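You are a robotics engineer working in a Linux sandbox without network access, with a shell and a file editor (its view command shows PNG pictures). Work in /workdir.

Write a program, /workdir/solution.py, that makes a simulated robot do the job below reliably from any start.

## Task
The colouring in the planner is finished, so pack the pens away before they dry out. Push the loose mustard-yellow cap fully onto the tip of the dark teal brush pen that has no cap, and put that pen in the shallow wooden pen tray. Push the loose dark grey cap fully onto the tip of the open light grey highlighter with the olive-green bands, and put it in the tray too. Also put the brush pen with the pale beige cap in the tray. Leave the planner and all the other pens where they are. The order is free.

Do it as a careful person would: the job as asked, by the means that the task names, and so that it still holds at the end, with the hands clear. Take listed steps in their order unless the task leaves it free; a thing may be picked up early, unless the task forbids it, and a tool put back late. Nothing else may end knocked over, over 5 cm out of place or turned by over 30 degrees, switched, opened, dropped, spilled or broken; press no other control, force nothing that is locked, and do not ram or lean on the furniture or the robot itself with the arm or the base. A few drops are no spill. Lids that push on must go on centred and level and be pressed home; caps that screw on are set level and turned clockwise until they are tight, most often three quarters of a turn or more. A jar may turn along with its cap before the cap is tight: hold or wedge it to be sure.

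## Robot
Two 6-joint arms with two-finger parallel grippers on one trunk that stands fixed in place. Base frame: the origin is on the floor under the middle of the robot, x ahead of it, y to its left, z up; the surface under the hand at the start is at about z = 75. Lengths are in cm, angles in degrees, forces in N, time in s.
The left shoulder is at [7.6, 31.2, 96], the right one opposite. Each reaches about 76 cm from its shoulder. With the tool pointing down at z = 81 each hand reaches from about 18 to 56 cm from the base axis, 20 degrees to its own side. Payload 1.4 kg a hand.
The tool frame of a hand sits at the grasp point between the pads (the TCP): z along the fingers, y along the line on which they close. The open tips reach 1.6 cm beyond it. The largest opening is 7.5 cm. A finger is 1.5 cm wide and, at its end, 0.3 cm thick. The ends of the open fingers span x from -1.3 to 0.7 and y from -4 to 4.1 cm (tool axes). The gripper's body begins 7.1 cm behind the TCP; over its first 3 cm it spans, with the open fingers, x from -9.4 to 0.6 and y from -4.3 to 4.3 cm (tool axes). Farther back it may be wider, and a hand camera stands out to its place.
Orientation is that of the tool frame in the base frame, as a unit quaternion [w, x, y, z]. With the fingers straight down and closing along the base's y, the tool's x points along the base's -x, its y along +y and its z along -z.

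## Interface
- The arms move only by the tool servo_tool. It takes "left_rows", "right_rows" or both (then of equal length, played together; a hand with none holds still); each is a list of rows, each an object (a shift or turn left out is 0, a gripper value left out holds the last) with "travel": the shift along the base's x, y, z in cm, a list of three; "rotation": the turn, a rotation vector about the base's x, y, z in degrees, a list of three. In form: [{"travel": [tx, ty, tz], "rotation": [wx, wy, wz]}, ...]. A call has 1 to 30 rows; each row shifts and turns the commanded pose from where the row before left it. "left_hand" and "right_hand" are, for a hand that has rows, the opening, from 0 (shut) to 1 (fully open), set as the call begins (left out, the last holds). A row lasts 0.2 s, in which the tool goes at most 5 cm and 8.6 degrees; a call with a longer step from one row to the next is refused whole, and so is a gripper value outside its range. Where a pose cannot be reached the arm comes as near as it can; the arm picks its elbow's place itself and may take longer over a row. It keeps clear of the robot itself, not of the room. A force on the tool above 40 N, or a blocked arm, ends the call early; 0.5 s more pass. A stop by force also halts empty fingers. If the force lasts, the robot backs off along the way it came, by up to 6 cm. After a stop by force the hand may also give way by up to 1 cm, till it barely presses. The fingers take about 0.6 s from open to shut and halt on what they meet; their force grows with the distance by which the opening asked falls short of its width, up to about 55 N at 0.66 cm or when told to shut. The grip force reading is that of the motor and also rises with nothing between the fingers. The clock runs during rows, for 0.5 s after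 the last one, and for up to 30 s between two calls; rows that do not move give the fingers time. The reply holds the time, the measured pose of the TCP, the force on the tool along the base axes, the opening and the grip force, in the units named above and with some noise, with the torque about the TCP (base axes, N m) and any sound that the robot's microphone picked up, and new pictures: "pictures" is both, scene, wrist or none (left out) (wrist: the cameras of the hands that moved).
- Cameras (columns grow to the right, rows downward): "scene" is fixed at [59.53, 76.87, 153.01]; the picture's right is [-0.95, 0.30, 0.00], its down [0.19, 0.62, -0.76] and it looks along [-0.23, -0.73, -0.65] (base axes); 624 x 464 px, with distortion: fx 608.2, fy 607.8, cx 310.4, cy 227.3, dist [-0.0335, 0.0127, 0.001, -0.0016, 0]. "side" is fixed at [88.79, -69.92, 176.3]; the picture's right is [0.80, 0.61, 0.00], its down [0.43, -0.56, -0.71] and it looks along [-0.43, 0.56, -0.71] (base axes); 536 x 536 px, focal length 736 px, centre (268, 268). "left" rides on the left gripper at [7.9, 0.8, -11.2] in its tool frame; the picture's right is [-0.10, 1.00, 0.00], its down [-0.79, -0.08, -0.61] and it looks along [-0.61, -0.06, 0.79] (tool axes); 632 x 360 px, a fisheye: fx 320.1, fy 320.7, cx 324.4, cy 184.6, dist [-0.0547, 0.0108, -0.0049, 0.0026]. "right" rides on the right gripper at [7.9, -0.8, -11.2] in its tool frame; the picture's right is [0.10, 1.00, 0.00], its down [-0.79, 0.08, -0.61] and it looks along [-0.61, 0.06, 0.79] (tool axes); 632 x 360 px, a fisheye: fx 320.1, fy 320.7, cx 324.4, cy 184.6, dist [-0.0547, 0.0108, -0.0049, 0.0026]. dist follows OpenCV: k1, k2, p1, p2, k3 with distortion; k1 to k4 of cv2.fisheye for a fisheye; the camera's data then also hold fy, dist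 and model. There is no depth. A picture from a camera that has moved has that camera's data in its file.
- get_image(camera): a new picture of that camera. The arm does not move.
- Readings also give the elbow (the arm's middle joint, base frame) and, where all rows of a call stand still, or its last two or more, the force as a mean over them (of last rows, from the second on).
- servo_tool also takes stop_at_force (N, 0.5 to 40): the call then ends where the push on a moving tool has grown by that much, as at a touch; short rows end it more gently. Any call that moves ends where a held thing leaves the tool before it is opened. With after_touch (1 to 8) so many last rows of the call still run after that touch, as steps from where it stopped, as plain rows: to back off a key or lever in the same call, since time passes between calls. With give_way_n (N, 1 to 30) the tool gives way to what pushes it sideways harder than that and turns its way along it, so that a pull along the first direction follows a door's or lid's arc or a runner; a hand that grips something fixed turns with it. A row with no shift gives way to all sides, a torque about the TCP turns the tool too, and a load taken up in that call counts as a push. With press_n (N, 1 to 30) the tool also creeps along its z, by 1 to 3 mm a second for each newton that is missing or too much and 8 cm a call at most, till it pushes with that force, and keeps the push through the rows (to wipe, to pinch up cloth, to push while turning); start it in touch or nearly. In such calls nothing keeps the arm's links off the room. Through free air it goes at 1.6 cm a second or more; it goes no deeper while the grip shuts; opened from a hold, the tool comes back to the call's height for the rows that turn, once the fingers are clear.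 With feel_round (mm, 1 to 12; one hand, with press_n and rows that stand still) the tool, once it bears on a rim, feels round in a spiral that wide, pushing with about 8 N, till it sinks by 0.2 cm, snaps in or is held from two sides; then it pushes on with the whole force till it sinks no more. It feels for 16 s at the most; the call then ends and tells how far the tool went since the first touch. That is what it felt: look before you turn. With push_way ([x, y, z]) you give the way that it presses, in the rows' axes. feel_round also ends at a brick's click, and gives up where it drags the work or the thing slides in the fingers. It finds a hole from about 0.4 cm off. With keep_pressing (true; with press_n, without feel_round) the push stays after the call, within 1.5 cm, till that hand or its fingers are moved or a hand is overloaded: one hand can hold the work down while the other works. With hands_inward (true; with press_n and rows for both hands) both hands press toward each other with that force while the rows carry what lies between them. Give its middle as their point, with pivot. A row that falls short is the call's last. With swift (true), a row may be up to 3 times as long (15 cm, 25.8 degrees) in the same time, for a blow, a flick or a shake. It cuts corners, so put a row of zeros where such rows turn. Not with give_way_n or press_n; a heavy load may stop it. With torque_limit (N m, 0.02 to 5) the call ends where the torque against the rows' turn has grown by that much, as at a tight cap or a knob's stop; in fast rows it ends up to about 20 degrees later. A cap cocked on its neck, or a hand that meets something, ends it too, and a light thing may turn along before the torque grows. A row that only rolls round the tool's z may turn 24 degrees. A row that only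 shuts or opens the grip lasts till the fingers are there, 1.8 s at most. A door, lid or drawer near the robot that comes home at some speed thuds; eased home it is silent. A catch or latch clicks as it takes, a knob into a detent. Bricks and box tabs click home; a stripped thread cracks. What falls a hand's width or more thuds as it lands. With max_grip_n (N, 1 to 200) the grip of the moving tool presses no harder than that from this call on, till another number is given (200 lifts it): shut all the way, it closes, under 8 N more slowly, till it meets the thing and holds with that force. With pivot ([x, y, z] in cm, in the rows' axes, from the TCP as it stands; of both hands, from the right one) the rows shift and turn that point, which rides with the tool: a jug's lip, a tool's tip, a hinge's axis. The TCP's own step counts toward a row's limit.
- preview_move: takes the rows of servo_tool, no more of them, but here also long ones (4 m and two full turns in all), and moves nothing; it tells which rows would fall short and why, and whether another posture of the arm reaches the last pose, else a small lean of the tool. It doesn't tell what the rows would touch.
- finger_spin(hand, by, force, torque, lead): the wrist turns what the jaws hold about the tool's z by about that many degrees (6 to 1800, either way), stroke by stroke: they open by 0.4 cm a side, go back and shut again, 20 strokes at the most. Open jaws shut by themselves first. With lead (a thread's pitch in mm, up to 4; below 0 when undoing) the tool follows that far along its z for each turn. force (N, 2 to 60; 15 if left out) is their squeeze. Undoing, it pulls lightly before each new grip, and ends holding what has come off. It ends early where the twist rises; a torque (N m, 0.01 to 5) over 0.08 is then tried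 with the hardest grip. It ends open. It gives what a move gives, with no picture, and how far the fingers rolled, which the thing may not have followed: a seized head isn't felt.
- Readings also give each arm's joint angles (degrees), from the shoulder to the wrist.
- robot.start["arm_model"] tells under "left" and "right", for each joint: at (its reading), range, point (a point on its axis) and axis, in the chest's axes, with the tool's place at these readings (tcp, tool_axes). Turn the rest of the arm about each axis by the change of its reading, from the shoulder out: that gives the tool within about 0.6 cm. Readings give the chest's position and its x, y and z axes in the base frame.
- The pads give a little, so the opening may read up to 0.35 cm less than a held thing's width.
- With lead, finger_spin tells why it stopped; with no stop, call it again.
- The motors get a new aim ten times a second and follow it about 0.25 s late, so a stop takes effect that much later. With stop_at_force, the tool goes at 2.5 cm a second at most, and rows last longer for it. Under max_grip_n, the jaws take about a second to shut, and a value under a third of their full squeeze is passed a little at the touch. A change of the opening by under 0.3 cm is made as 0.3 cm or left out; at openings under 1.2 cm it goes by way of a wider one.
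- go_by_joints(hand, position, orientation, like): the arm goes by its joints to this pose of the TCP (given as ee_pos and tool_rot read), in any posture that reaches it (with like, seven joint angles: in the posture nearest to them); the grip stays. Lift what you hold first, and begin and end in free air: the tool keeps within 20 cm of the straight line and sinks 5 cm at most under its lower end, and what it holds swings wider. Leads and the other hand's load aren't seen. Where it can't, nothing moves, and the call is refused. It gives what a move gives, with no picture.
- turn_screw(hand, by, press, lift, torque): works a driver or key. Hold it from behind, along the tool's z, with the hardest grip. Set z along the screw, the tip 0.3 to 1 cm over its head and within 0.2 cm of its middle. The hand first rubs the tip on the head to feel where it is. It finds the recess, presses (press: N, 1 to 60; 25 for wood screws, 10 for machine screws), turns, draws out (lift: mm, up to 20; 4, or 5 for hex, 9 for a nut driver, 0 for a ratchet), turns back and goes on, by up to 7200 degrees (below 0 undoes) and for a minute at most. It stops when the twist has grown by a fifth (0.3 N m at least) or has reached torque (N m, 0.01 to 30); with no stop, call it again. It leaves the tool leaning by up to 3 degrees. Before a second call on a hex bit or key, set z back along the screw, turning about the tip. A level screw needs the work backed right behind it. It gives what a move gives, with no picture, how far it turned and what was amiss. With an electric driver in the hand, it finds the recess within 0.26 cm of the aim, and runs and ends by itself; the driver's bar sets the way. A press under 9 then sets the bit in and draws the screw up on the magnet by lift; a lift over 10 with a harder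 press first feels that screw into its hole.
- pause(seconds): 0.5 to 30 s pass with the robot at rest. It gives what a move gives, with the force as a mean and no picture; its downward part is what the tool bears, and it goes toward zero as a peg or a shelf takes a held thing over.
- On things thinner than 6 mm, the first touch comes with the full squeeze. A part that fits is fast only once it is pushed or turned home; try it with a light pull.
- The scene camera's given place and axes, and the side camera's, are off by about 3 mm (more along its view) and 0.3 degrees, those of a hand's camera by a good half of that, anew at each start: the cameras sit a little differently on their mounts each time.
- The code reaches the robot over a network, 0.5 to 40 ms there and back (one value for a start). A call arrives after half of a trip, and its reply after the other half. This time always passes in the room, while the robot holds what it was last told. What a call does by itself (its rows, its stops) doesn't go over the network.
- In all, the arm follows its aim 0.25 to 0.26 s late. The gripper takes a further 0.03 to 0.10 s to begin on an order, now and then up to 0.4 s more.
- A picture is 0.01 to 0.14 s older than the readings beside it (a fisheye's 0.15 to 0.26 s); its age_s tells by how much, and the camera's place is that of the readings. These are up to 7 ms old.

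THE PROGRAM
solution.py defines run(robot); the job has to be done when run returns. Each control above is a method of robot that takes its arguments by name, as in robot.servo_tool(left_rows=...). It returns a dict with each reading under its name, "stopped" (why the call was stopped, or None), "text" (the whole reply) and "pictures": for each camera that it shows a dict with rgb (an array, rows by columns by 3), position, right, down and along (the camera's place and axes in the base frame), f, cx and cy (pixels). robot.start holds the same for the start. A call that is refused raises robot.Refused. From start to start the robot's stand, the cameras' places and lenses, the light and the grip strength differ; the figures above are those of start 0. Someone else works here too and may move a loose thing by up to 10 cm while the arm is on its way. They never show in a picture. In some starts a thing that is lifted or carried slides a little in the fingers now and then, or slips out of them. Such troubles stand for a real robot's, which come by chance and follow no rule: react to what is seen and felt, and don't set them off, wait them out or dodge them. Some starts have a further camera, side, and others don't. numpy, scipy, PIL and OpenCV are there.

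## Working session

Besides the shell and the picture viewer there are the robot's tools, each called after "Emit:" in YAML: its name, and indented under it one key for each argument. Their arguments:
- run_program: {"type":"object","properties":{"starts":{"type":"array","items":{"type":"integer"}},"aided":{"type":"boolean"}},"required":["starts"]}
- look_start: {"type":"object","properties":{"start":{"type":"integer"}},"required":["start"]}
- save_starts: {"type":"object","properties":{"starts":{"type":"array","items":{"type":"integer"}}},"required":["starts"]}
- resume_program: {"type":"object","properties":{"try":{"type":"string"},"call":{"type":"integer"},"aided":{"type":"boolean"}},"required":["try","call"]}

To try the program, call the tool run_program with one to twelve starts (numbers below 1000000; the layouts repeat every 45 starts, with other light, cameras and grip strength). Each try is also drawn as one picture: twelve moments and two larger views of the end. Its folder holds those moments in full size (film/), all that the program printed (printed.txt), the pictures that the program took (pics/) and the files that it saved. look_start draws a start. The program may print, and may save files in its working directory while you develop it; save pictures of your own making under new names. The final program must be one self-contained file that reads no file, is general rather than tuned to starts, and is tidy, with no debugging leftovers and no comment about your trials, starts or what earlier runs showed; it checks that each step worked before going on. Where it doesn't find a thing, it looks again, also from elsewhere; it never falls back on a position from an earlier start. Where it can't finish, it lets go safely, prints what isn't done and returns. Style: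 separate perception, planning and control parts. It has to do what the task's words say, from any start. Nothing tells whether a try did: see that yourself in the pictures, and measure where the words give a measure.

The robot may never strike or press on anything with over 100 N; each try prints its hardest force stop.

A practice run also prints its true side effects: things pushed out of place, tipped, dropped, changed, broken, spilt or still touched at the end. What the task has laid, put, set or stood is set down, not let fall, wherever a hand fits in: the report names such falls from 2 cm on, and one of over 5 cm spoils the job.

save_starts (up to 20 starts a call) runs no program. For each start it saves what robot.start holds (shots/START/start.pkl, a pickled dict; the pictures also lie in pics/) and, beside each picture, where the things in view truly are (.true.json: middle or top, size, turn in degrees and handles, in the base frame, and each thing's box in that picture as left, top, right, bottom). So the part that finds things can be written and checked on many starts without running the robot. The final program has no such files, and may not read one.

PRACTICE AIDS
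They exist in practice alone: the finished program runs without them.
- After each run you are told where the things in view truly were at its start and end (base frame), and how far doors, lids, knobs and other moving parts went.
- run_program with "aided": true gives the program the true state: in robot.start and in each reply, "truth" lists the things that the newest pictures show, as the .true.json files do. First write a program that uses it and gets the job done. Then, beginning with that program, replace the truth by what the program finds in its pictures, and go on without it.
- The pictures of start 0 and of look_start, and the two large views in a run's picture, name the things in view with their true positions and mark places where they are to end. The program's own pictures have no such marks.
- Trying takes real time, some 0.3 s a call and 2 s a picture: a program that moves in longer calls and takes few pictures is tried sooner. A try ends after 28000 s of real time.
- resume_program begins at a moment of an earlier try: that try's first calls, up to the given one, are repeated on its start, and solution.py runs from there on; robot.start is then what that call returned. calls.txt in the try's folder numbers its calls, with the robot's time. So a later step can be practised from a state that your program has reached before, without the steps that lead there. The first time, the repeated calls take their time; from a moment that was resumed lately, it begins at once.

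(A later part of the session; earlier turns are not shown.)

```bash
cd /workdir; cat -n src/c_things.py | sed -n 1,330p | cut -c3- 
```

```text
   1	
   2	
   3	# ======================================================================
   4	# Perception: pens, caps and the tray
   5	# ======================================================================
   6	
   7	
   8	def ramp(value, off, on):
   9	    return np.clip((value - off) / (on - off), 0, 1)
  10	
  11	
  12	def shade(tints, colour):
  13	    """How well tints fit a named colour, from 0 to 1."""
  14	    blue, green, light = np.moveaxis(tints, -1, 0)
  15	    if colour == "warm":
  16	        return ramp(blue, 0.6, 0.38)
  17	    if colour == "wood":
  18	        return ramp(blue, 0.27, 0.19) * ramp(blue, -0.42, -0.28) * ramp(green - 0.25 * blue, -0.14, -0.07) * ramp(light, -1, -0.8)
  19	    if colour == "teal":
  20	        return ramp(blue, 0.4, 0.65) * ramp(green, 0.22, 0.34) * ramp(light, 0.05, -0.12)
  21	    if colour == "light":
  22	        return ramp(blue, 0.4, 0.6) * ramp(green, 0.42, 0.34) * ramp(light, -0.6, -0.35) * ramp(light, 0.42, 0.3)
  23	    if colour == "banded":
  24	        return ramp(blue, 0.7, 0.45) * ramp(green, 0.08, 0.14) * ramp(light, -0.6, -0.35)
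  25	    if colour == "dark":
  26	        return ramp(blue - 0.45 * light, 0.4, 0.6) * ramp(green - 0.35 * blue, 0.13, 0.07) * ramp(light, 0.0, -0.2)
  27	    if colour == "slate":
  28	        return ramp(blue + 0.3 * np.clip(light + 0.4, 0, 1), 0.52, 0.66) * ramp(green - 0.35 * blue, 0.11, 0.06)
  29	    if colour == "mustard":
  30	        return ramp(blue, -0.1, -0.3)
  31	    return ramp(blue, 0.16, 0.28) * ramp(blue, 0.62, 0.5) * ramp(green, -0.05, 0.02) * ramp(light, -0.75, -0.5)
  32	
  33	
  34	def blend(views, points, images=None):
  35	    """The views' tints (or other images of theirs) at these points, the sharpest views counting most,
  36	    and whether any view shows them."""
  37	    total, weights = 0.0, np.full(points.shape[:-1], 1e-9)
  38	    for view, image in zip(views, images or [view.tints for view in views]):
  39	        pixels, coarse = view.project(points), view.coarseness(points)
  40	        weight = view.sees(pixels) * (coarse < 0.35) / (coarse + 0.05) ** 4
  41	        total += view.sample(np.atleast_3d(image), pixels) * weight[..., None]
  42	        weights += weight
  43	    return total / weights[..., None], weights > 1e-6
  44	
  45	
  46	def sharpest(views, point, count):
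  47	    """The views that show a point best."""
  48	    return sorted(views, key=lambda view: view.coarseness(point) + 1 - view.sees(view.project(point)))[:count]
  49	
  50	
  51	def likeness(rod, tints_at, least=0.0, lenient=False):
  52	    """How well each of an array of places shows the rod's colours, with bare flanks.  `tints_at` gives tints
  53	    and visibility at points.  To be `lenient` is to let parts be hidden, and one of them look wrong."""
  54	    kind, score = rod.kind, np.ones(len(rod.front))
  55	    flanks = [(0.2 * kind.length, 0.9 * kind.length, "warm", side * (kind.radius + 0.6)) for side in (-1, 1)]
  56	    for first, last, colour, offset in [part + (0.0,) for part in kind.colours] + flanks:
  57	        alive = np.flatnonzero(score > least)
  58	        if not len(alive):
  59	            break
  60	        points = Rod(kind, rod.front[alive], rod.way[alive]).along(np.linspace(first, last, 7))
  61	        across = unit(np.cross(rod.way[alive], UP))[:, None]
  62	        fits = []
  63	        for shift in (-0.42, 0.0, 0.42) if colour == "mustard" else (offset,):
  64	            tints, seen = tints_at(points + shift * across)
  65	            fits.append(np.where(seen, shade(tints, colour), 0.85 * lenient or 0.7 * (colour in ("warm", "wood"))))
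  66	        score[alive] *= np.clip(np.max(fits, 0).mean(1) / (0.4 if colour == "banded" else 0.85), 0.45 * lenient, 1)
  67	    return score
  68	
  69	
  70	def best_apart(rods, scores, least, count=10):
  71	    """The best few of an array of places; at each spot there is at most one either way round."""
  72	    chosen, scores, middles = [], scores.copy(), rods.middle
  73	    while len(chosen) < count and len(scores) and scores.max() > least:
  74	        near, alike = norm(middles - middles[scores.argmax()]) < 2.5, rods.way @ rods.way[scores.argmax()]
  75	        top = near & (alike > 0.8) & (scores > 0.9 * scores.max())
  76	        chosen.append(Rod(rods.kind, rods.front[top].mean(0), unit(rods.way[top].mean(0))))
  77	        scores[near & (alike > -0.8)] = 0
  78	    return chosen
  79	
  80	
  81	def upright_likeness(rod, views):
  82	    """How well each of an array of places shows a standing cap, with bare table on both its sides."""
  83	    total, weights = np.zeros(len(rod.front)), np.full(len(rod.front), 1e-9)
  84	    points = rod.along(np.linspace(0.5, rod.kind.length - 0.1, 5))
  85	    for view in views if len(points) else ():
  86	        across = unit(np.cross(points - view.eye, UP)) * (rod.kind.radius + 0.75)
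  87	        pixels = view.project(np.stack([points, points + across, points - across]))
  88	        tints = view.sample(view.tints, pixels)
  89	        weight = view.sees(pixels).all((0, 2)) / (view.coarseness(rod.front) + 0.05) ** 2
  90	        total += weight * shade(tints[0], rod.kind.colours[0][2]).mean(1) * shade(tints[1:], "wood").mean(2).prod(0)
  91	        weights += weight
  92	    return total / weights
  93	
  94	
  95	SCAN_STEP = 0.025
  96	
  97	
  98	def scan(view, kind, centres, ways, reach):
  99	    """The steps from wood toward the kind's colour along lines through the centres; NaN where the view shows none."""
 100	    offsets = np.arange(-reach - 0.4, reach + 0.41, SCAN_STEP)
 101	    pixels = view.project(centres[:, None] + offsets[:, None] * ways[:, None])
 102	    blur = np.clip(0.6 / np.median(norm(np.diff(pixels, axis=1))), 2.0, 5.0)
 103	    blue = view.sample(view.tints, pixels) @ [1.0, 0.0, -kind.darkness]
 104	    steps = 3.5 * blur * ndimage.gaussian_filter1d(blue, blur, axis=1, order=1)
 105	    return offsets, np.where(ndimage.minimum_filter1d(view.sees(pixels), 9, axis=1), steps, np.nan)
 106	
 107	
 108	def centre_of_step(offsets, steps, near):
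 109	    weights = np.maximum(np.nan_to_num(steps), 0) ** 2 * (np.abs(offsets - near[:, None]) < 0.17) + 1e-12
 110	    return (weights * offsets).sum(1) / weights.sum(1)
 111	
 112	
 113	def outline_cues(rod, view, reach, free):
 114	    """Where the view shows the rod's middle line: (place on the rod, normal, offset along it) for each
 115	    station at which both edges show, and at how many they should; yellow on wood need not show well."""
 116	    back, radius, sign = rod.kind.stations
 117	    centres = rod.at(back)
 118	    normals = unit(np.cross(centres - view.eye, rod.way))
 119	    offsets, lead = scan(view, rod.kind, centres - radius[:, None] * normals, normals, reach)
 120	    _, trail = scan(view, rod.kind, centres + radius[:, None] * normals, normals, reach)
 121	    lead, trail = lead * sign[:, None], -trail * sign[:, None]
 122	    shown = ~np.isnan(lead + trail)[:, len(offsets) // 2] & (angle_between(centres - view.eye, rod.way) % 168 > 12)
 123	    shown &= (free[0] < back) & (back < free[1])
 124	    both = np.nan_to_num(np.minimum(ndimage.maximum_filter1d(np.nan_to_num(lead), 5, axis=1),
 125	                                    ndimage.maximum_filter1d(np.nan_to_num(trail), 5, axis=1)))
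 126	    both *= np.abs(offsets) <= reach
 127	    near = offsets[both.argmax(1)]
 128	    found = (centre_of_step(offsets, lead, near) + centre_of_step(offsets, trail, near)) / 2
 129	    good = shown & (both.max(1) > 0.16)
 130	    return back[good], normals[good], found[good], shown @ np.where(good | (sign > 0), 1.0, 0.4)
 131	
 132	
 133	def step_cues(rod, view, reach):
 134	    """Where the view shows the rod's ends and colour borders, in the form that outline_cues gives."""
 135	    back, radius, sign, end = np.array(rod.kind.steps, float).T
 136	    sight = unit(rod.at(back) - view.eye)
 137	    sideways = unit(np.cross(sight, rod.way))
 138	    facing = unit(np.cross(sideways, rod.way))
 139	    facing *= -np.sign(dot(facing, sight))[:, None]
 140	    face_shows = (end > 0) & ((sight @ rod.way < 0) == (back < 1))
 141	    points = rod.at(back) + facing * np.where(face_shows, -radius, radius)[:, None]
 142	    normals = unit(rod.way - sight * (sight @ rod.way)[:, None])
 143	    slant = normals @ rod.way
 144	    steps = 0
 145	    for share in (-0.35, 0.0, 0.35):
 146	        offsets, line = scan(view, rod.kind, points + share * radius[:, None] * sideways, normals, reach)
 147	        steps = steps - line * sign[:, None] / 3
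 148	    shifts = offsets[np.abs(offsets) <= reach]
 149	    together = sum(np.interp(shifts * k, offsets, np.clip(np.nan_to_num(line), -0.3, 0.8)) for k, line in zip(slant, steps))
 150	    near = shifts[np.argmax(together - 0.1 * (shifts / reach) ** 2)] * slant
 151	    found = centre_of_step(offsets, steps, near)
 152	    strength = np.array([np.interp(at, offsets, line) for at, line in zip(found, steps)])
 153	    good = np.nan_to_num(strength) > 0.2
 154	    return back[good], normals[good], found[good]
 155	
 156	
 157	@dataclass
 158	class Fit:
 159	    """A rod as the views show it: the share of its visible outline that was found, that outline's length
 160	    in each view, and the number of ends and borders that fix it lengthwise."""
 161	
 162	    rod: Rod
 163	    support: float
 164	    lengths: np.ndarray
 165	    anchors: int
 166	
 167	    @property
 168	    def fixed(self):
 169	        return self.lengths.sum() > 0.5 and self.anchors > 0
 170	
 171	    @property
 172	    def good(self):
 173	        return self.fixed and self.support > 0.5
 174	
 175	
 176	def fit_rod(rod, views, pivot, across, spread, reach=(0.8, 1.3), free=(-1, np.inf)):
 177	    """Refine a rod's place.  `spread` is the doubt about the given one at `pivot` (back from the front):
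 178	    lengthwise, along `across` and square to both in cm, then of its direction those two ways in degrees.
 179	    `reach` is how far to seek sideways and lengthwise, `free` the stretch of its outline that nothing covers."""
 180	    across = unit(across - rod.way * (across @ rod.way))
 181	    frame = np.array([rod.way, across, np.cross(rod.way, across)])
 182	    spread = np.r_[spread[:3], np.radians(spread[3:])]
 183	    origin, state = rod.at(pivot), np.zeros(5)
 184	    for sideways, lengthwise in (reach, (0.6 * reach[0], reach[1]), (0.25, 0.4), (0.2, 0.25)):
 185	        cues, shown = [], 0
 186	        for number, view in enumerate(views):
 187	            *line, count = outline_cues(rod, view, sideways, free)
 188	            shown += count
 189	            steps = step_cues(rod, view, lengthwise) if reach[1] else ()
 190	            for found, mark, error in ((line, number, 2.0), (steps, -1, 1.0)):
 191	                error *= 0.012 + 0.2 * norm(origin - view.eye) / view.lens[0, 0]
 192	                cues += [(back, *normal, offset, error, mark) for back, normal, offset in zip(*found)]
 193	        if not cues:
 194	            return Fit(rod, 0.0, np.zeros(len(views)), 0)
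 195	        cues = np.array(cues)
 196	        normals, (offsets, errors, marks) = cues[:, 1:4] @ frame.T, cues[:, 4:].T
 197	        slope = np.c_[normals, normals[:, 1:] * (pivot - cues[:, :1])]
 198	        wanted = offsets + slope @ state
 199	        for tolerance in sideways * np.array([2, 1, 0.5, 0.25, 0.2]):
 200	            trust = 1 / errors**2 / (1 + ((wanted - slope @ state) / max(tolerance, 0.07)) ** 2) ** 2
 201	            state = np.linalg.solve((slope.T * trust) @ slope + np.diag(spread**-2), (slope.T * trust) @ wanted)
 202	        way = unit(np.r_[1, state[3:]] @ frame)
 203	        rod = Rod(rod.kind, origin + state[:3] @ frame + pivot * way, way)
 204	    agree = np.abs(wanted - slope @ state) < np.where(marks < 0, 0.25, 0.08 + errors)
 205	    lengths = 0.2 * np.array([(agree & (marks == number)).sum() for number in range(len(views))])
 206	    return Fit(rod, min((agree & (marks >= 0)).sum() / max(shown, 1), 1.0), lengths, int((agree & (marks < 0)).sum()))
 207	
 208	
 209	def fit_resting(rod, views, level=True):
 210	    """Refine a rod at rest.  Unless it is known to be `level`, its height and slope are found too."""
 211	    if rod.standing:
 212	        fit = fit_rod(rod, views, 0.0, direction(0), (0.02, 1, 1, 0.1, 0.1))
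 213	        fit.rod = Rod(rod.kind, fit.rod.front, DOWN)
 214	        return fit
 215	    height, slope = (0.002, 0.01) if level else (0.7, 4)
 216	    return fit_rod(rod, views, rod.kind.length / 2, np.cross(rod.way, UP), (1.5, 1, height, 8, slope))
 217	
 218	
 219	def fit_held(held, view):
 220	    """Refine a rod that the pads hold by their own hand's view, which tells how far it has slid along itself."""
 221	    fits = []
 222	    for slide in (0.0, -0.7, 0.7, -1.4, 1.4):
 223	        rod = Rod(held.kind, held.at(slide), held.way).carried(view.tcp, view.tool)
 224	        fit = fit_rod(rod, [view], held.pad_place + slide, view.tool[:, 1], (0.5, 0.1, 0.002, 1.0, 0.01), (0.5, 0.45))
 225	        fits.append((fit.good * (8 * fit.support + 0.7 * fit.lengths[0] + 0.3 * fit.anchors - 0.2 * abs(slide)), fit))
 226	    return max(fits, key=lambda entry: entry[0])[1]
 227	
 228	
 229	def fit_facing(held, own, other, covered):
 230	    """Refine a rod that the pads hold by both hands' views; its front is `covered` this far.  It is taken
 231	    to have swung between the pads only if the other hand's view shows that beyond doubt."""
 232	    rod, free = held.carried(own.tcp, own.tool), (covered, held.pad_place - 0.85)
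 233	    steady, swung = (fit_rod(rod, [own, other], 1.0, own.tool[:, 1], (0.002, 1.5, 1.5, 3.0, swing), (1.2, 0), free)
 234	                     for swing in (0.3, 12.0))
 235	    return swung if swung.lengths[1] > 1.3 and angle_between(swung.rod.way, steady.rod.way) > 4.5 else steady
 236	
 237	
 238	def is_bare(view, place):
 239	    """Whether the view shows nothing but wood where a rod is to lie."""
 240	    points = place.spine(15)[:, None] + np.array([-0.5, 0.0, 0.5])[:, None] * unit(np.cross(place.way, UP))
 241	    tints, seen = blend([view], points)
 242	    return ((shade(tints, "warm") < 0.5) & seen).sum() < 4
 243	
 244	
 245	def find_rim(views, guess, reach, swing):
 246	    """The tray near a guess, by the light stripe of its rim, and how plainly its second faintest side shows."""
 247	    step, best = 0.1, (-np.inf, guess, 0.0)
 248	    half = np.round((Tray.INNER + Tray.WALL / 2) / step).astype(int)
 249	    span = int(reach / step)
 250	    along, across = np.meshgrid(*[np.arange(-n - span - 8, n + span + 9) * step for n in half], indexing="ij")
 251	    for heading in guess.heading + swing:
 252	        frame = Tray(guess.middle, heading)
 253	        points = frame.point(along, across, Tray.RIM_Z)
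 254	        ridges, weights = np.zeros((2,) + along.shape), np.zeros(along.shape)
 255	        for view in views:
 256	            pixels = view.project(points)
 257	            tints = view.sample(view.tints, pixels)
 258	            light = tints[..., 2]
 259	            weight = ndimage.minimum_filter(view.sees(pixels), 11) / (view.coarseness(points) + 0.1) ** 2
 260	            for axis in (0, 1):
 261	                top, side = ndimage.uniform_filter1d(light, 4, axis, origin=0), ndimage.uniform_filter1d(light, 3, axis)
 262	                top = (top + np.roll(top, -1, axis)) / 2
 263	                rises = np.clip([top - np.roll(side, shift, axis) for shift in (-4, 4)], -0.2, 0.35)
 264	                ridges[axis] += weight * rises.mean(0) * shade(tints, "warm")
 265	            weights += weight
 266	        sums, counts = [], []
 267	        for axis in (0, 1):
 268	            for store, raster in ((sums, ridges[axis] / (weights + 1e-9)), (counts, (weights > 0) * 1.0)):
 269	                line = ndimage.uniform_filter1d(raster, 2 * half[1 - axis] - 9, 1 - axis)
 270	                for sign in (-1, 1):
 271	                    i, j = half + 8 + sign * half * np.eye(2, dtype=int)[axis]
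 272	                    store.append(line[i:i + 2 * span + 1, j:j + 2 * span + 1])
 273	        score = np.sum(sums, 0)
 274	        cell = np.unravel_index(score.argmax(), score.shape)
 275	        if score[cell] > best[0]:
 276	            plain = np.sort([s[cell] / max(c[cell], 0.15) for s, c in zip(sums, counts)])[1]
 277	            best = score[cell], Tray(frame.point(*((np.array(cell) - span) * step), 0)[:2], heading), plain
 278	    return best[1:]
 279	
 280	
 281	def taper_misfit(rod, views):
 282	    """By how much an open pen's thickness, as the views show it, differs from its kind's where that tapers."""
 283	    back, radius, _ = rod.kind.stations
 284	    centres, total, weights = rod.at(back), np.full(len(back), 1e-9), np.full(len(back), 1e-9)
 285	    for view in views:
 286	        across = np.cross(unit(centres - view.eye), rod.way)
 287	        pixels = view.project(centres[:, None] + np.linspace(-0.8, 0.8, 17)[:, None] * unit(across)[:, None])
 288	        weight = view.sees(pixels).all(1) * norm(across) ** 2 * (20 / norm(centres - view.eye)) ** 4
 289	        total += weight * np.clip(view.sample(view.tints, pixels)[..., 0], 0, 1).sum(1)
 290	        weights += weight
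 291	    girth, full = total / weights, radius == rod.kind.radius
 292	    return np.abs(girth / np.median(girth[full]) * rod.kind.radius - radius)[~full].mean()
 293	
 294	
 295	def ring_gleam(rod, views):
 296	    """How much plainer a cap's shiny ring shows at its own place than as far from the other end."""
 297	    back = rod.kind.ring + np.array([-0.65, -0.45, -0.15, 0.0, 0.15])
 298	    centres, total, weights = rod.at([back, rod.kind.length - back]), 0.0, 1e-9
 299	    for view in views:
 300	        pixels = view.project(centres + rod.kind.radius * unit(np.cross(rod.way, np.cross(view.eye - centres, rod.way))))
 301	        gleam = view.sample(view.tints, pixels) @ [-1, 0, 1]
 302	        weight = view.sees(pixels).all() / view.coarseness(rod.middle) ** 3
 303	        total += weight * ([1, -1] @ (gleam[:, 2:].mean(1) - gleam[:, :2].mean(1)))
 304	        weights += weight
 305	    return total / weights
 306	
 307	
 308	SURE = 0.25
 309	
 310	
 311	def recognise(rod, views):
 312	    """A resting rod refined by the views, and how surely they show it there, from 0 to 1.
 313	    One view is taken for a close look at a known thing: it need not show all of it, and tells nothing of its height."""
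 314	    close = len(views) == 1
 315	    fit = fit_resting(rod, views, close)
 316	    rod, sureness = fit.rod, fit.support * (fit.good if close else fit.fixed)
 317	    if rod.standing:
 318	        return rod, sureness * upright_likeness(rod.as_array, views)[0]
 319	    if rod.kind.ring:
 320	        sureness *= ramp(ring_gleam(rod, views), -0.1, 0.05)
 321	    if rod.kind is BRUSH_PEN and not close:
 322	        sureness *= ramp(taper_misfit(rod, views), 0.08, 0.025)
 323	    return rod, sureness * likeness(rod.as_array, lambda points: blend(views, points), lenient=close)[0]
 324	
 325	
 326	def patch_mask(view, kind):
 327	    """Where a view shows the colour of a cap's patch, without the details that are much finer than the cap."""
 328	    size = 2 * round(0.17 * view.lens[0, 0] / (view.eye[2] - TABLE_Z)) + 1
 329	    mask = cv2.morphologyEx(shade(view.tints, kind.patch[2]).astype(np.float32), cv2.MORPH_OPEN,
 330	                            cv2.getStructuringElement(cv2.MORPH_ELLIPSE, (size, size)))
```

```bash
cd /workdir; cat -n src/c_things.py | sed -n 331,600p | cut -c3- 
```

```text
 331	    return cv2.GaussianBlur(mask, (0, 0), size / 5)
 332	
 333	
 334	def patch_likeness(rod, views, masks):
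 335	    """How well each of an array of places shows a cap's patch of colour, and none of that colour round it."""
 336	    first, last, _ = rod.kind.patch
 337	    spine, total, weights = rod.along(np.linspace(first + 0.25, last - 0.25, 7)), 0.0, 1e-9
 338	    for view, mask in zip(views, masks):
 339	        across = np.cross(unit(spine[:, 3] - view.eye), rod.way)
 340	        slant = norm(across)[:, None]
 341	        beyond = rod.way * (0.25 + (0.25 + rod.kind.radius * np.sqrt(1 - slant**2)) / slant)
 342	        lengthwise = np.concatenate([spine, spine[:, :1] + beyond[:, None], spine[:, -1:] - beyond[:, None]], 1)
 343	        sideways = (rod.kind.radius * np.array([-0.6, 0, 0.6, -1.5, 1.5]))[:, None] * unit(across)[:, None]
 344	        pixels = view.project(lengthwise[:, :, None] + sideways[:, None])
 345	        shades, seen = view.sample(mask, pixels), view.sees(pixels)
 346	        around = np.c_[shades[:, :7, 3:].mean(1), shades[:, 7:, :3].mean(2)]
 347	        weight = seen.mean((1, 2)) ** 12 * slant[:, 0] ** 2 / (view.coarseness(spine[:, 3]) + 0.05) ** 4
 348	        total += weight * (shades * seen)[:, :7, :3].mean((1, 2)) * (1 - 0.7 * around).prod(1)
 349	        weights += weight
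 350	    return total / weights
 351	
 352	
 353	def recognise_patch(rod, views, swing=10.0):
 354	    """Like recognise, for a cap that lies among other things: its place is refined by its colour alone,
 355	    and its heading is doubted by `swing`."""
 356	    kind, chance, lift = rod.kind, np.random.default_rng(0), 0.5 * (len(views) > 1)
 357	    centre, masks = np.mean(kind.patch[:2]), [patch_mask(view, kind) for view in views]
 358	    state = np.r_[rod.at(centre), heading_of(rod.way), np.degrees(np.arcsin(rod.way[2]))]
 359	    spread = np.array([0.6, 0.6, lift, swing, 14 * lift])
 360	    for _ in range(10):
 361	        trials = state + spread * chance.standard_normal((600, 5))
 362	        trials[:, 2] = np.clip(trials[:, 2], TABLE_Z + kind.radius, Tray.RIM_Z + 0.8)
 363	        ways = direction(trials[:, 3], trials[:, 4])
 364	        scores = patch_likeness(Rod(kind, trials[:, :3] + centre * ways, ways), views, masks)
 365	        best = trials[np.argsort(0.0002 * trials[:, 4] ** 2 - scores)[:10]]
 366	        state, spread = best[0], 0.4 * spread + 0.35 * best.std(0)
 367	    way = direction(*state[3:])
 368	    return Rod(kind, state[:3] + centre * way, way), scores.max()
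 369	
 370	
 371	def right_way_round(rod, views):
 372	    """A cap found by its patch, turned end for end if its ring or its collar shows on the other side."""
 373	    def evidence(rod):
 374	        if rod.kind.ring:
 375	            return ring_gleam(rod, views)
 376	        first, last, colour = rod.kind.colours[0]
 377	        across = np.array([-0.4, 0.0, 0.4])[:, None, None] * unit(np.cross(rod.way, UP))
 378	        return shade(blend(views, rod.along(np.linspace(first, last, 5)) + across)[0], colour).mean()
 379	
 380	    return max(rod, Rod(rod.kind, rod.at(sum(rod.kind.patch[:2])), -rod.way), key=evidence)
 381	
 382	
 383	class TableMap:
 384	    """What a set of views shows at the height of a lying pen."""
 385	
 386	    HEIGHT = TABLE_Z + 0.6
 387	
 388	    def __init__(self, views):
 389	        self.views, self.plan = views, Plan(0.2)
 390	        self.tints, self.seen = blend(views, self.plan.points(self.HEIGHT))
 391	        wood = ndimage.binary_opening((shade(self.tints, "wood") > 0.5) & self.seen, np.ones((5, 5)))
 392	        patches, _ = ndimage.label(wood)
 393	        self.bare = wood & (np.bincount(patches.ravel())[patches] * self.plan.step**2 > 40)
 394	        near_wood = ndimage.distance_transform_edt(~self.bare) * self.plan.step < 1.6
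 395	        self.on_table = near_wood & (self.plan.xy[..., 0] > PLATFORM[1, 0] + 1.5)
 396	
 397	    def tints_at(self, points):
 398	        return self.plan.lookup(self.tints, points), self.plan.lookup(self.seen, points)
 399	
 400	    def shows(self, rod):
 401	        """Whether the views are sharp enough at a rod's place to tell if it is there."""
 402	        points = rod.spine()
 403	        return np.any([view.sees(view.project(points)) & (view.coarseness(points) < 0.16) for view in self.views], 0).all()
 404	
 405	    def lying(self, kind, allowed):
 406	        """Rough places at which a thing of this kind may lie."""
 407	        first, last, colour = kind.colours[0]
 408	        seeds = self.plan.points(self.HEIGHT)[(shade(self.tints, colour) > 0.6) & self.seen & allowed]
 409	        seeds = seeds[::len(seeds) // 6000 + 1]
 410	        ways = direction(np.arange(0, 360, 2 if kind.length > 10 else 6))
 411	        fronts = seeds[:, None] + ways * (first + last) / 2
 412	        rods = Rod(kind, fronts.reshape(-1, 3), np.tile(ways, (len(seeds), 1)))
 413	        likely = shade(self.tints_at(rods.at(first))[0], colour) * shade(self.tints_at(rods.at(last))[0], colour) > 0.1
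 414	        rods = Rod(kind, rods.front[likely], rods.way[likely])
 415	        return best_apart(rods, likeness(rods, self.tints_at, 0.2), 0.2)
 416	
 417	    def standing(self, kind, allowed):
 418	        """Rough places at which a cap of this kind may stand on its mouth."""
 419	        tops = self.plan.points(TABLE_Z + kind.length - 0.2)
 420	        tints, seen = blend(self.views, tops)
 421	        fronts = tops[(shade(tints, kind.colours[0][2]) > 0.4) & seen & allowed] - (kind.length - 0.2) * UP
 422	        rods = Rod(kind, fronts, np.tile(DOWN, (len(fronts), 1)))
 423	        return best_apart(rods, upright_likeness(rods, self.views), 0.2)
 424	
 425	    def surest(self, found, allowed):
 426	        found = [(rod, sureness) for rod, sureness in found if self.plan.lookup(allowed, rod.middle)]
 427	        return max(found, key=lambda entry: entry[1], default=(None, 0.0))
 428	
 429	    def find(self, kind, tray):
 430	        """The likeliest thing of this kind outside the tray's own row of pens, and how surely it is one."""
 431	        allowed = self.on_table & ~tray.taken(self.plan.xy)
 432	        guesses = self.lying(kind, allowed) + (self.standing(kind, allowed) if kind is GREY_CAP else [])
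 433	        return self.surest([recognise(guess, self.views) for guess in guesses], allowed)
 434	
 435	    def patches(self, kind, heights):
 436	        """How much of a cap's patch colour shows round each place at these heights."""
 437	        masks = [patch_mask(view, kind) for view in self.views]
 438	        shades = [blend(self.views, self.plan.points(height), masks)[0][..., 0] for height in heights]
 439	        return ndimage.gaussian_filter(shades, 0.4 / self.plan.step, axes=(1, 2))
 440	
 441	    def find_fallen(self, kind, before, allowed):
 442	        """Like find, for a cap among other things; its colour must be new there since the map `before`."""
 443	        heights, found = TABLE_Z + np.array([0.7, 1.3, 2.1]), []
 444	        old = ndimage.maximum_filter(before.patches(kind, heights), (1, 5, 5))
 445	        new = (self.patches(kind, heights) - old) * allowed
 446	        while new.max() > 0.15 and len(found) < 6:
 447	            level, *cell = np.unravel_index(new.argmax(), new.shape)
 448	            point = np.r_[self.plan.xy[tuple(cell)], heights[level]]
 449	            new[:, norm(self.plan.xy - point[:2]) < 2.5] = 0
 450	            views, way = sharpest(self.views, point, 5), direction(0)
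 451	            rod, sureness = recognise_patch(Rod(kind, point + np.mean(kind.patch[:2]) * way, way), views, 70.0)
 452	            known = self.plan.lookup(old[level], rod.along(np.linspace(*kind.patch[:2], 5))).mean()
 453	            found.append((right_way_round(rod, views), sureness * (1 - known)))
 454	        return self.surest(found, allowed)
 455	
 456	    def find_tray(self):
 457	        """The tray, found from the row of teal pens in it, or None."""
 458	        teal = shade(self.tints, "teal") * self.seen
 459	        cell = np.unravel_index(ndimage.gaussian_filter(teal, 4 / self.plan.step).argmax(), teal.shape)
 460	        row = np.r_[self.plan.xy[cell], Tray.RIM_Z]
 461	        gx, gy = np.gradient(ndimage.gaussian_filter(teal, 1)) * (norm(self.plan.xy - row[:2]) < 6)
 462	        heading = np.degrees(np.arctan2(-2 * (gx * gy).sum(), (gy**2 - gx**2).sum())) / 2
 463	        views = sharpest(self.views, row, 4)
 464	        tray, _ = find_rim(views, Tray(row[:2], heading), 8.0, np.arange(-3, 3.1, 1.5))
 465	        tray, plain = find_rim(views, tray, 0.6, np.arange(-1.5, 1.6, 0.5))
 466	        if plain < 0.06:
 467	            return None
 468	        if tray.local(row)[1] < 0:
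 469	            tray.heading += 180
 470	        across = np.arange(-Tray.INNER[1], Tray.INNER[1], 0.1)
 471	        points = tray.point(np.linspace(-6, 2, 17)[:, None], across, Tray.FLOOR_Z + 0.5)
 472	        pens = shade(blend(views, points)[0], "teal").mean(0) > 0.5
 473	        tray.edge = across[pens.argmax()] - 0.1
 474	        return tray
 475	
 476	
 477	class Scene:
 478	    """What is known of the table: the tray, the job's things that are at rest, and the room among the others.
 479	    `jumbled` names the caps that have fallen among other things and are known by their colour alone."""
 480	
 481	    def __init__(self):
 482	        self.tray, self.tray_views, self.first_table = None, [], None
 483	        self.rods, self.jumbled, self.plan = {}, set(), Plan(0.2)
 484	        self.bare = np.zeros(self.plan.shape, bool)
 485	        self.spacing = np.zeros(self.plan.shape)
 486	
 487	    def update(self, table, kinds):
 488	        """Take in a new map, and seek the things of these kinds in it."""
 489	        tray = table.find_tray()
 490	        if tray is not None:
 491	            self.move_tray(tray)
 492	            self.tray_views = table.views
 493	        if self.tray is None:
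 494	            return
 495	        self.first_table = self.first_table or table
 496	        self.seek(table, kinds)
 497	        for kind in kinds:
 498	            if kind.patch and kind not in self.rods:
 499	                self.seek_fallen(table, kind)
 500	        points = self.plan.points(TABLE_Z)
 501	        self.bare = np.where(table.seen, table.bare, self.bare) | (self.tray.inside(points) > -1.2)
 502	        for rod in self.rods.values():
 503	            self.bare |= rod.distance(points) < (3.0 if rod.standing else 0.85)
 504	        self.spacing = ndimage.distance_transform_edt(self.bare) * self.plan.step
 505	
 506	    def seek(self, table, kinds):
 507	        """Find the things that lie in the open; a thing whose place the map does not show is taken to have stayed."""
 508	        self.rods = {kind: rod for kind, rod in self.rods.items() if kind not in self.jumbled}
 509	        self.jumbled, found = set(), []
 510	        for kind in kinds:
 511	            again = recognise(self.rods[kind], table.views) if kind in self.rods else (None, 0.0)
 512	            found.append(again if again[1] > SURE else table.find(kind, self.tray))
 513	        self.rods = {kind: rod for kind, rod in self.rods.items() if not table.shows(rod)}
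 514	        for rod, sureness in sorted(found, key=lambda entry: -entry[1]):
 515	            if sureness > SURE and self.apart(rod.middle, rod.kind) > 0:
 516	                self.rods[rod.kind] = self.settled(rod, table.views)
 517	
 518	    def seek_fallen(self, table, kind):
 519	        points = self.plan.points(TABLE_Z)
 520	        allowed = (table.on_table | (self.tray.inside(points) > -1)) & (self.apart(points, kind) > 0.2)
 521	        rod, sureness = table.find_fallen(kind, self.first_table, allowed)
 522	        if sureness > 0.4:
 523	            self.rods[kind] = rod
 524	            self.jumbled.add(kind)
 525	
 526	    def settled(self, rod, views):
 527	        """The rod refitted as lying level, unless something props it up."""
 528	        height = self.floor(rod.middle) + rod.kind.radius
 529	        if rod.standing or rod.middle[2] > height + 0.75 or abs(rod.way[2]) > 0.04 + 0.25 / rod.kind.length:
 530	            return rod
 531	        return fit_resting(Rod(rod.kind, np.r_[rod.front[:2], height], unit(rod.way * [1, 1, 0])), views).rod
 532	
 533	    def move_tray(self, tray):
 534	        """Note where the tray now is; what lay in it has gone along."""
 535	        if self.tray is not None:
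 536	            tray.edge = self.tray.edge
 537	            for kind, rod in self.rods.items():
 538	                if self.tray.inside(rod.middle) > 0:
 539	                    self.rods[kind] = rod.in_hand(*self.tray.frame).carried(*tray.frame)
 540	        self.tray = tray
 541	
 542	    def tray_stays(self, view):
 543	        """Whether a view shows the tray's own row of pens where the last survey did, if it shows the row at all."""
 544	        along, across = grid(np.arange(-11, 11.1, 0.3), np.arange(self.tray.edge - 0.3, Tray.INNER[1] + 1.5, 0.3))
 545	        points = self.tray.point(along, across, Tray.FLOOR_Z + 0.7)
 546	        before, known = blend(self.tray_views, points)
 547	        shifts = np.transpose(grid(*[np.arange(-3, 3.1, 0.3)] * 2, [0]))
 548	        now, seen = blend([view], points + shifts[:, None])
 549	        seen = (seen & known)[..., None]
 550	        before, now = (seen * (tints - (seen * tints).sum(1, keepdims=True) / (seen.sum(1, keepdims=True) + 1e-9))
 551	                       for tints in (before, now))
 552	        match = (before * now).sum((1, 2)) / np.sqrt((before**2).sum((1, 2)) * (now**2).sum((1, 2)) + 1e-9)
 553	        match[seen.mean((1, 2)) < 0.15] = 0
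 554	        return not match.any() or match[norm(shifts) < 1].max() > max(0.45, match.max() - 0.08)
 555	
 556	    def floor(self, points):
 557	        return np.where(self.tray.inside(points) > 0, Tray.FLOOR_Z, TABLE_Z)
 558	
 559	    def apart(self, points, ignoring=None):
 560	        """The level distance from each point to the nearest of the job's things."""
 561	        distances = [rod.distance(points) for kind, rod in self.rods.items() if kind is not ignoring]
 562	        return np.min(distances, 0, initial=np.inf)
 563	
 564	    def room(self, points, ignoring=None):
 565	        """The level distance from each point to the nearest thing, wall or edge."""
 566	        inside = self.tray.inside(points)
 567	        within = np.minimum(inside, self.tray.edge - self.tray.local(points)[..., 1])
 568	        room = np.where(inside > 0, within, np.minimum(self.plan.lookup(self.spacing, points), -inside - Tray.WALL))
 569	        return np.minimum(room, self.apart(points, ignoring))
 570	
 571	    def hemmed_in(self, rod):
 572	        """Whether a cap lies on the floor with no room for a finger beside it."""
 573	        tight = rod.kind in self.jumbled or self.room(rod.middle, rod.kind) < 0.95
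 574	        crosswise = self.tray.taken(rod.middle) and abs(rod.way @ self.tray.axes[1]) > 0.25
 575	        low = rod.middle[2] < self.floor(rod.middle) + rod.kind.radius + 0.75
 576	        return bool(rod.kind.patch) and not rod.standing and tight and low and not crosswise
 577	
 578	    def packed(self, kind):
 579	        rod = self.rods.get(kind)
 580	        return rod is not None and self.tray.inside(rod.spine()).min() > -1.2 and rod.spine()[:, 2].max() < Tray.RIM_Z
```

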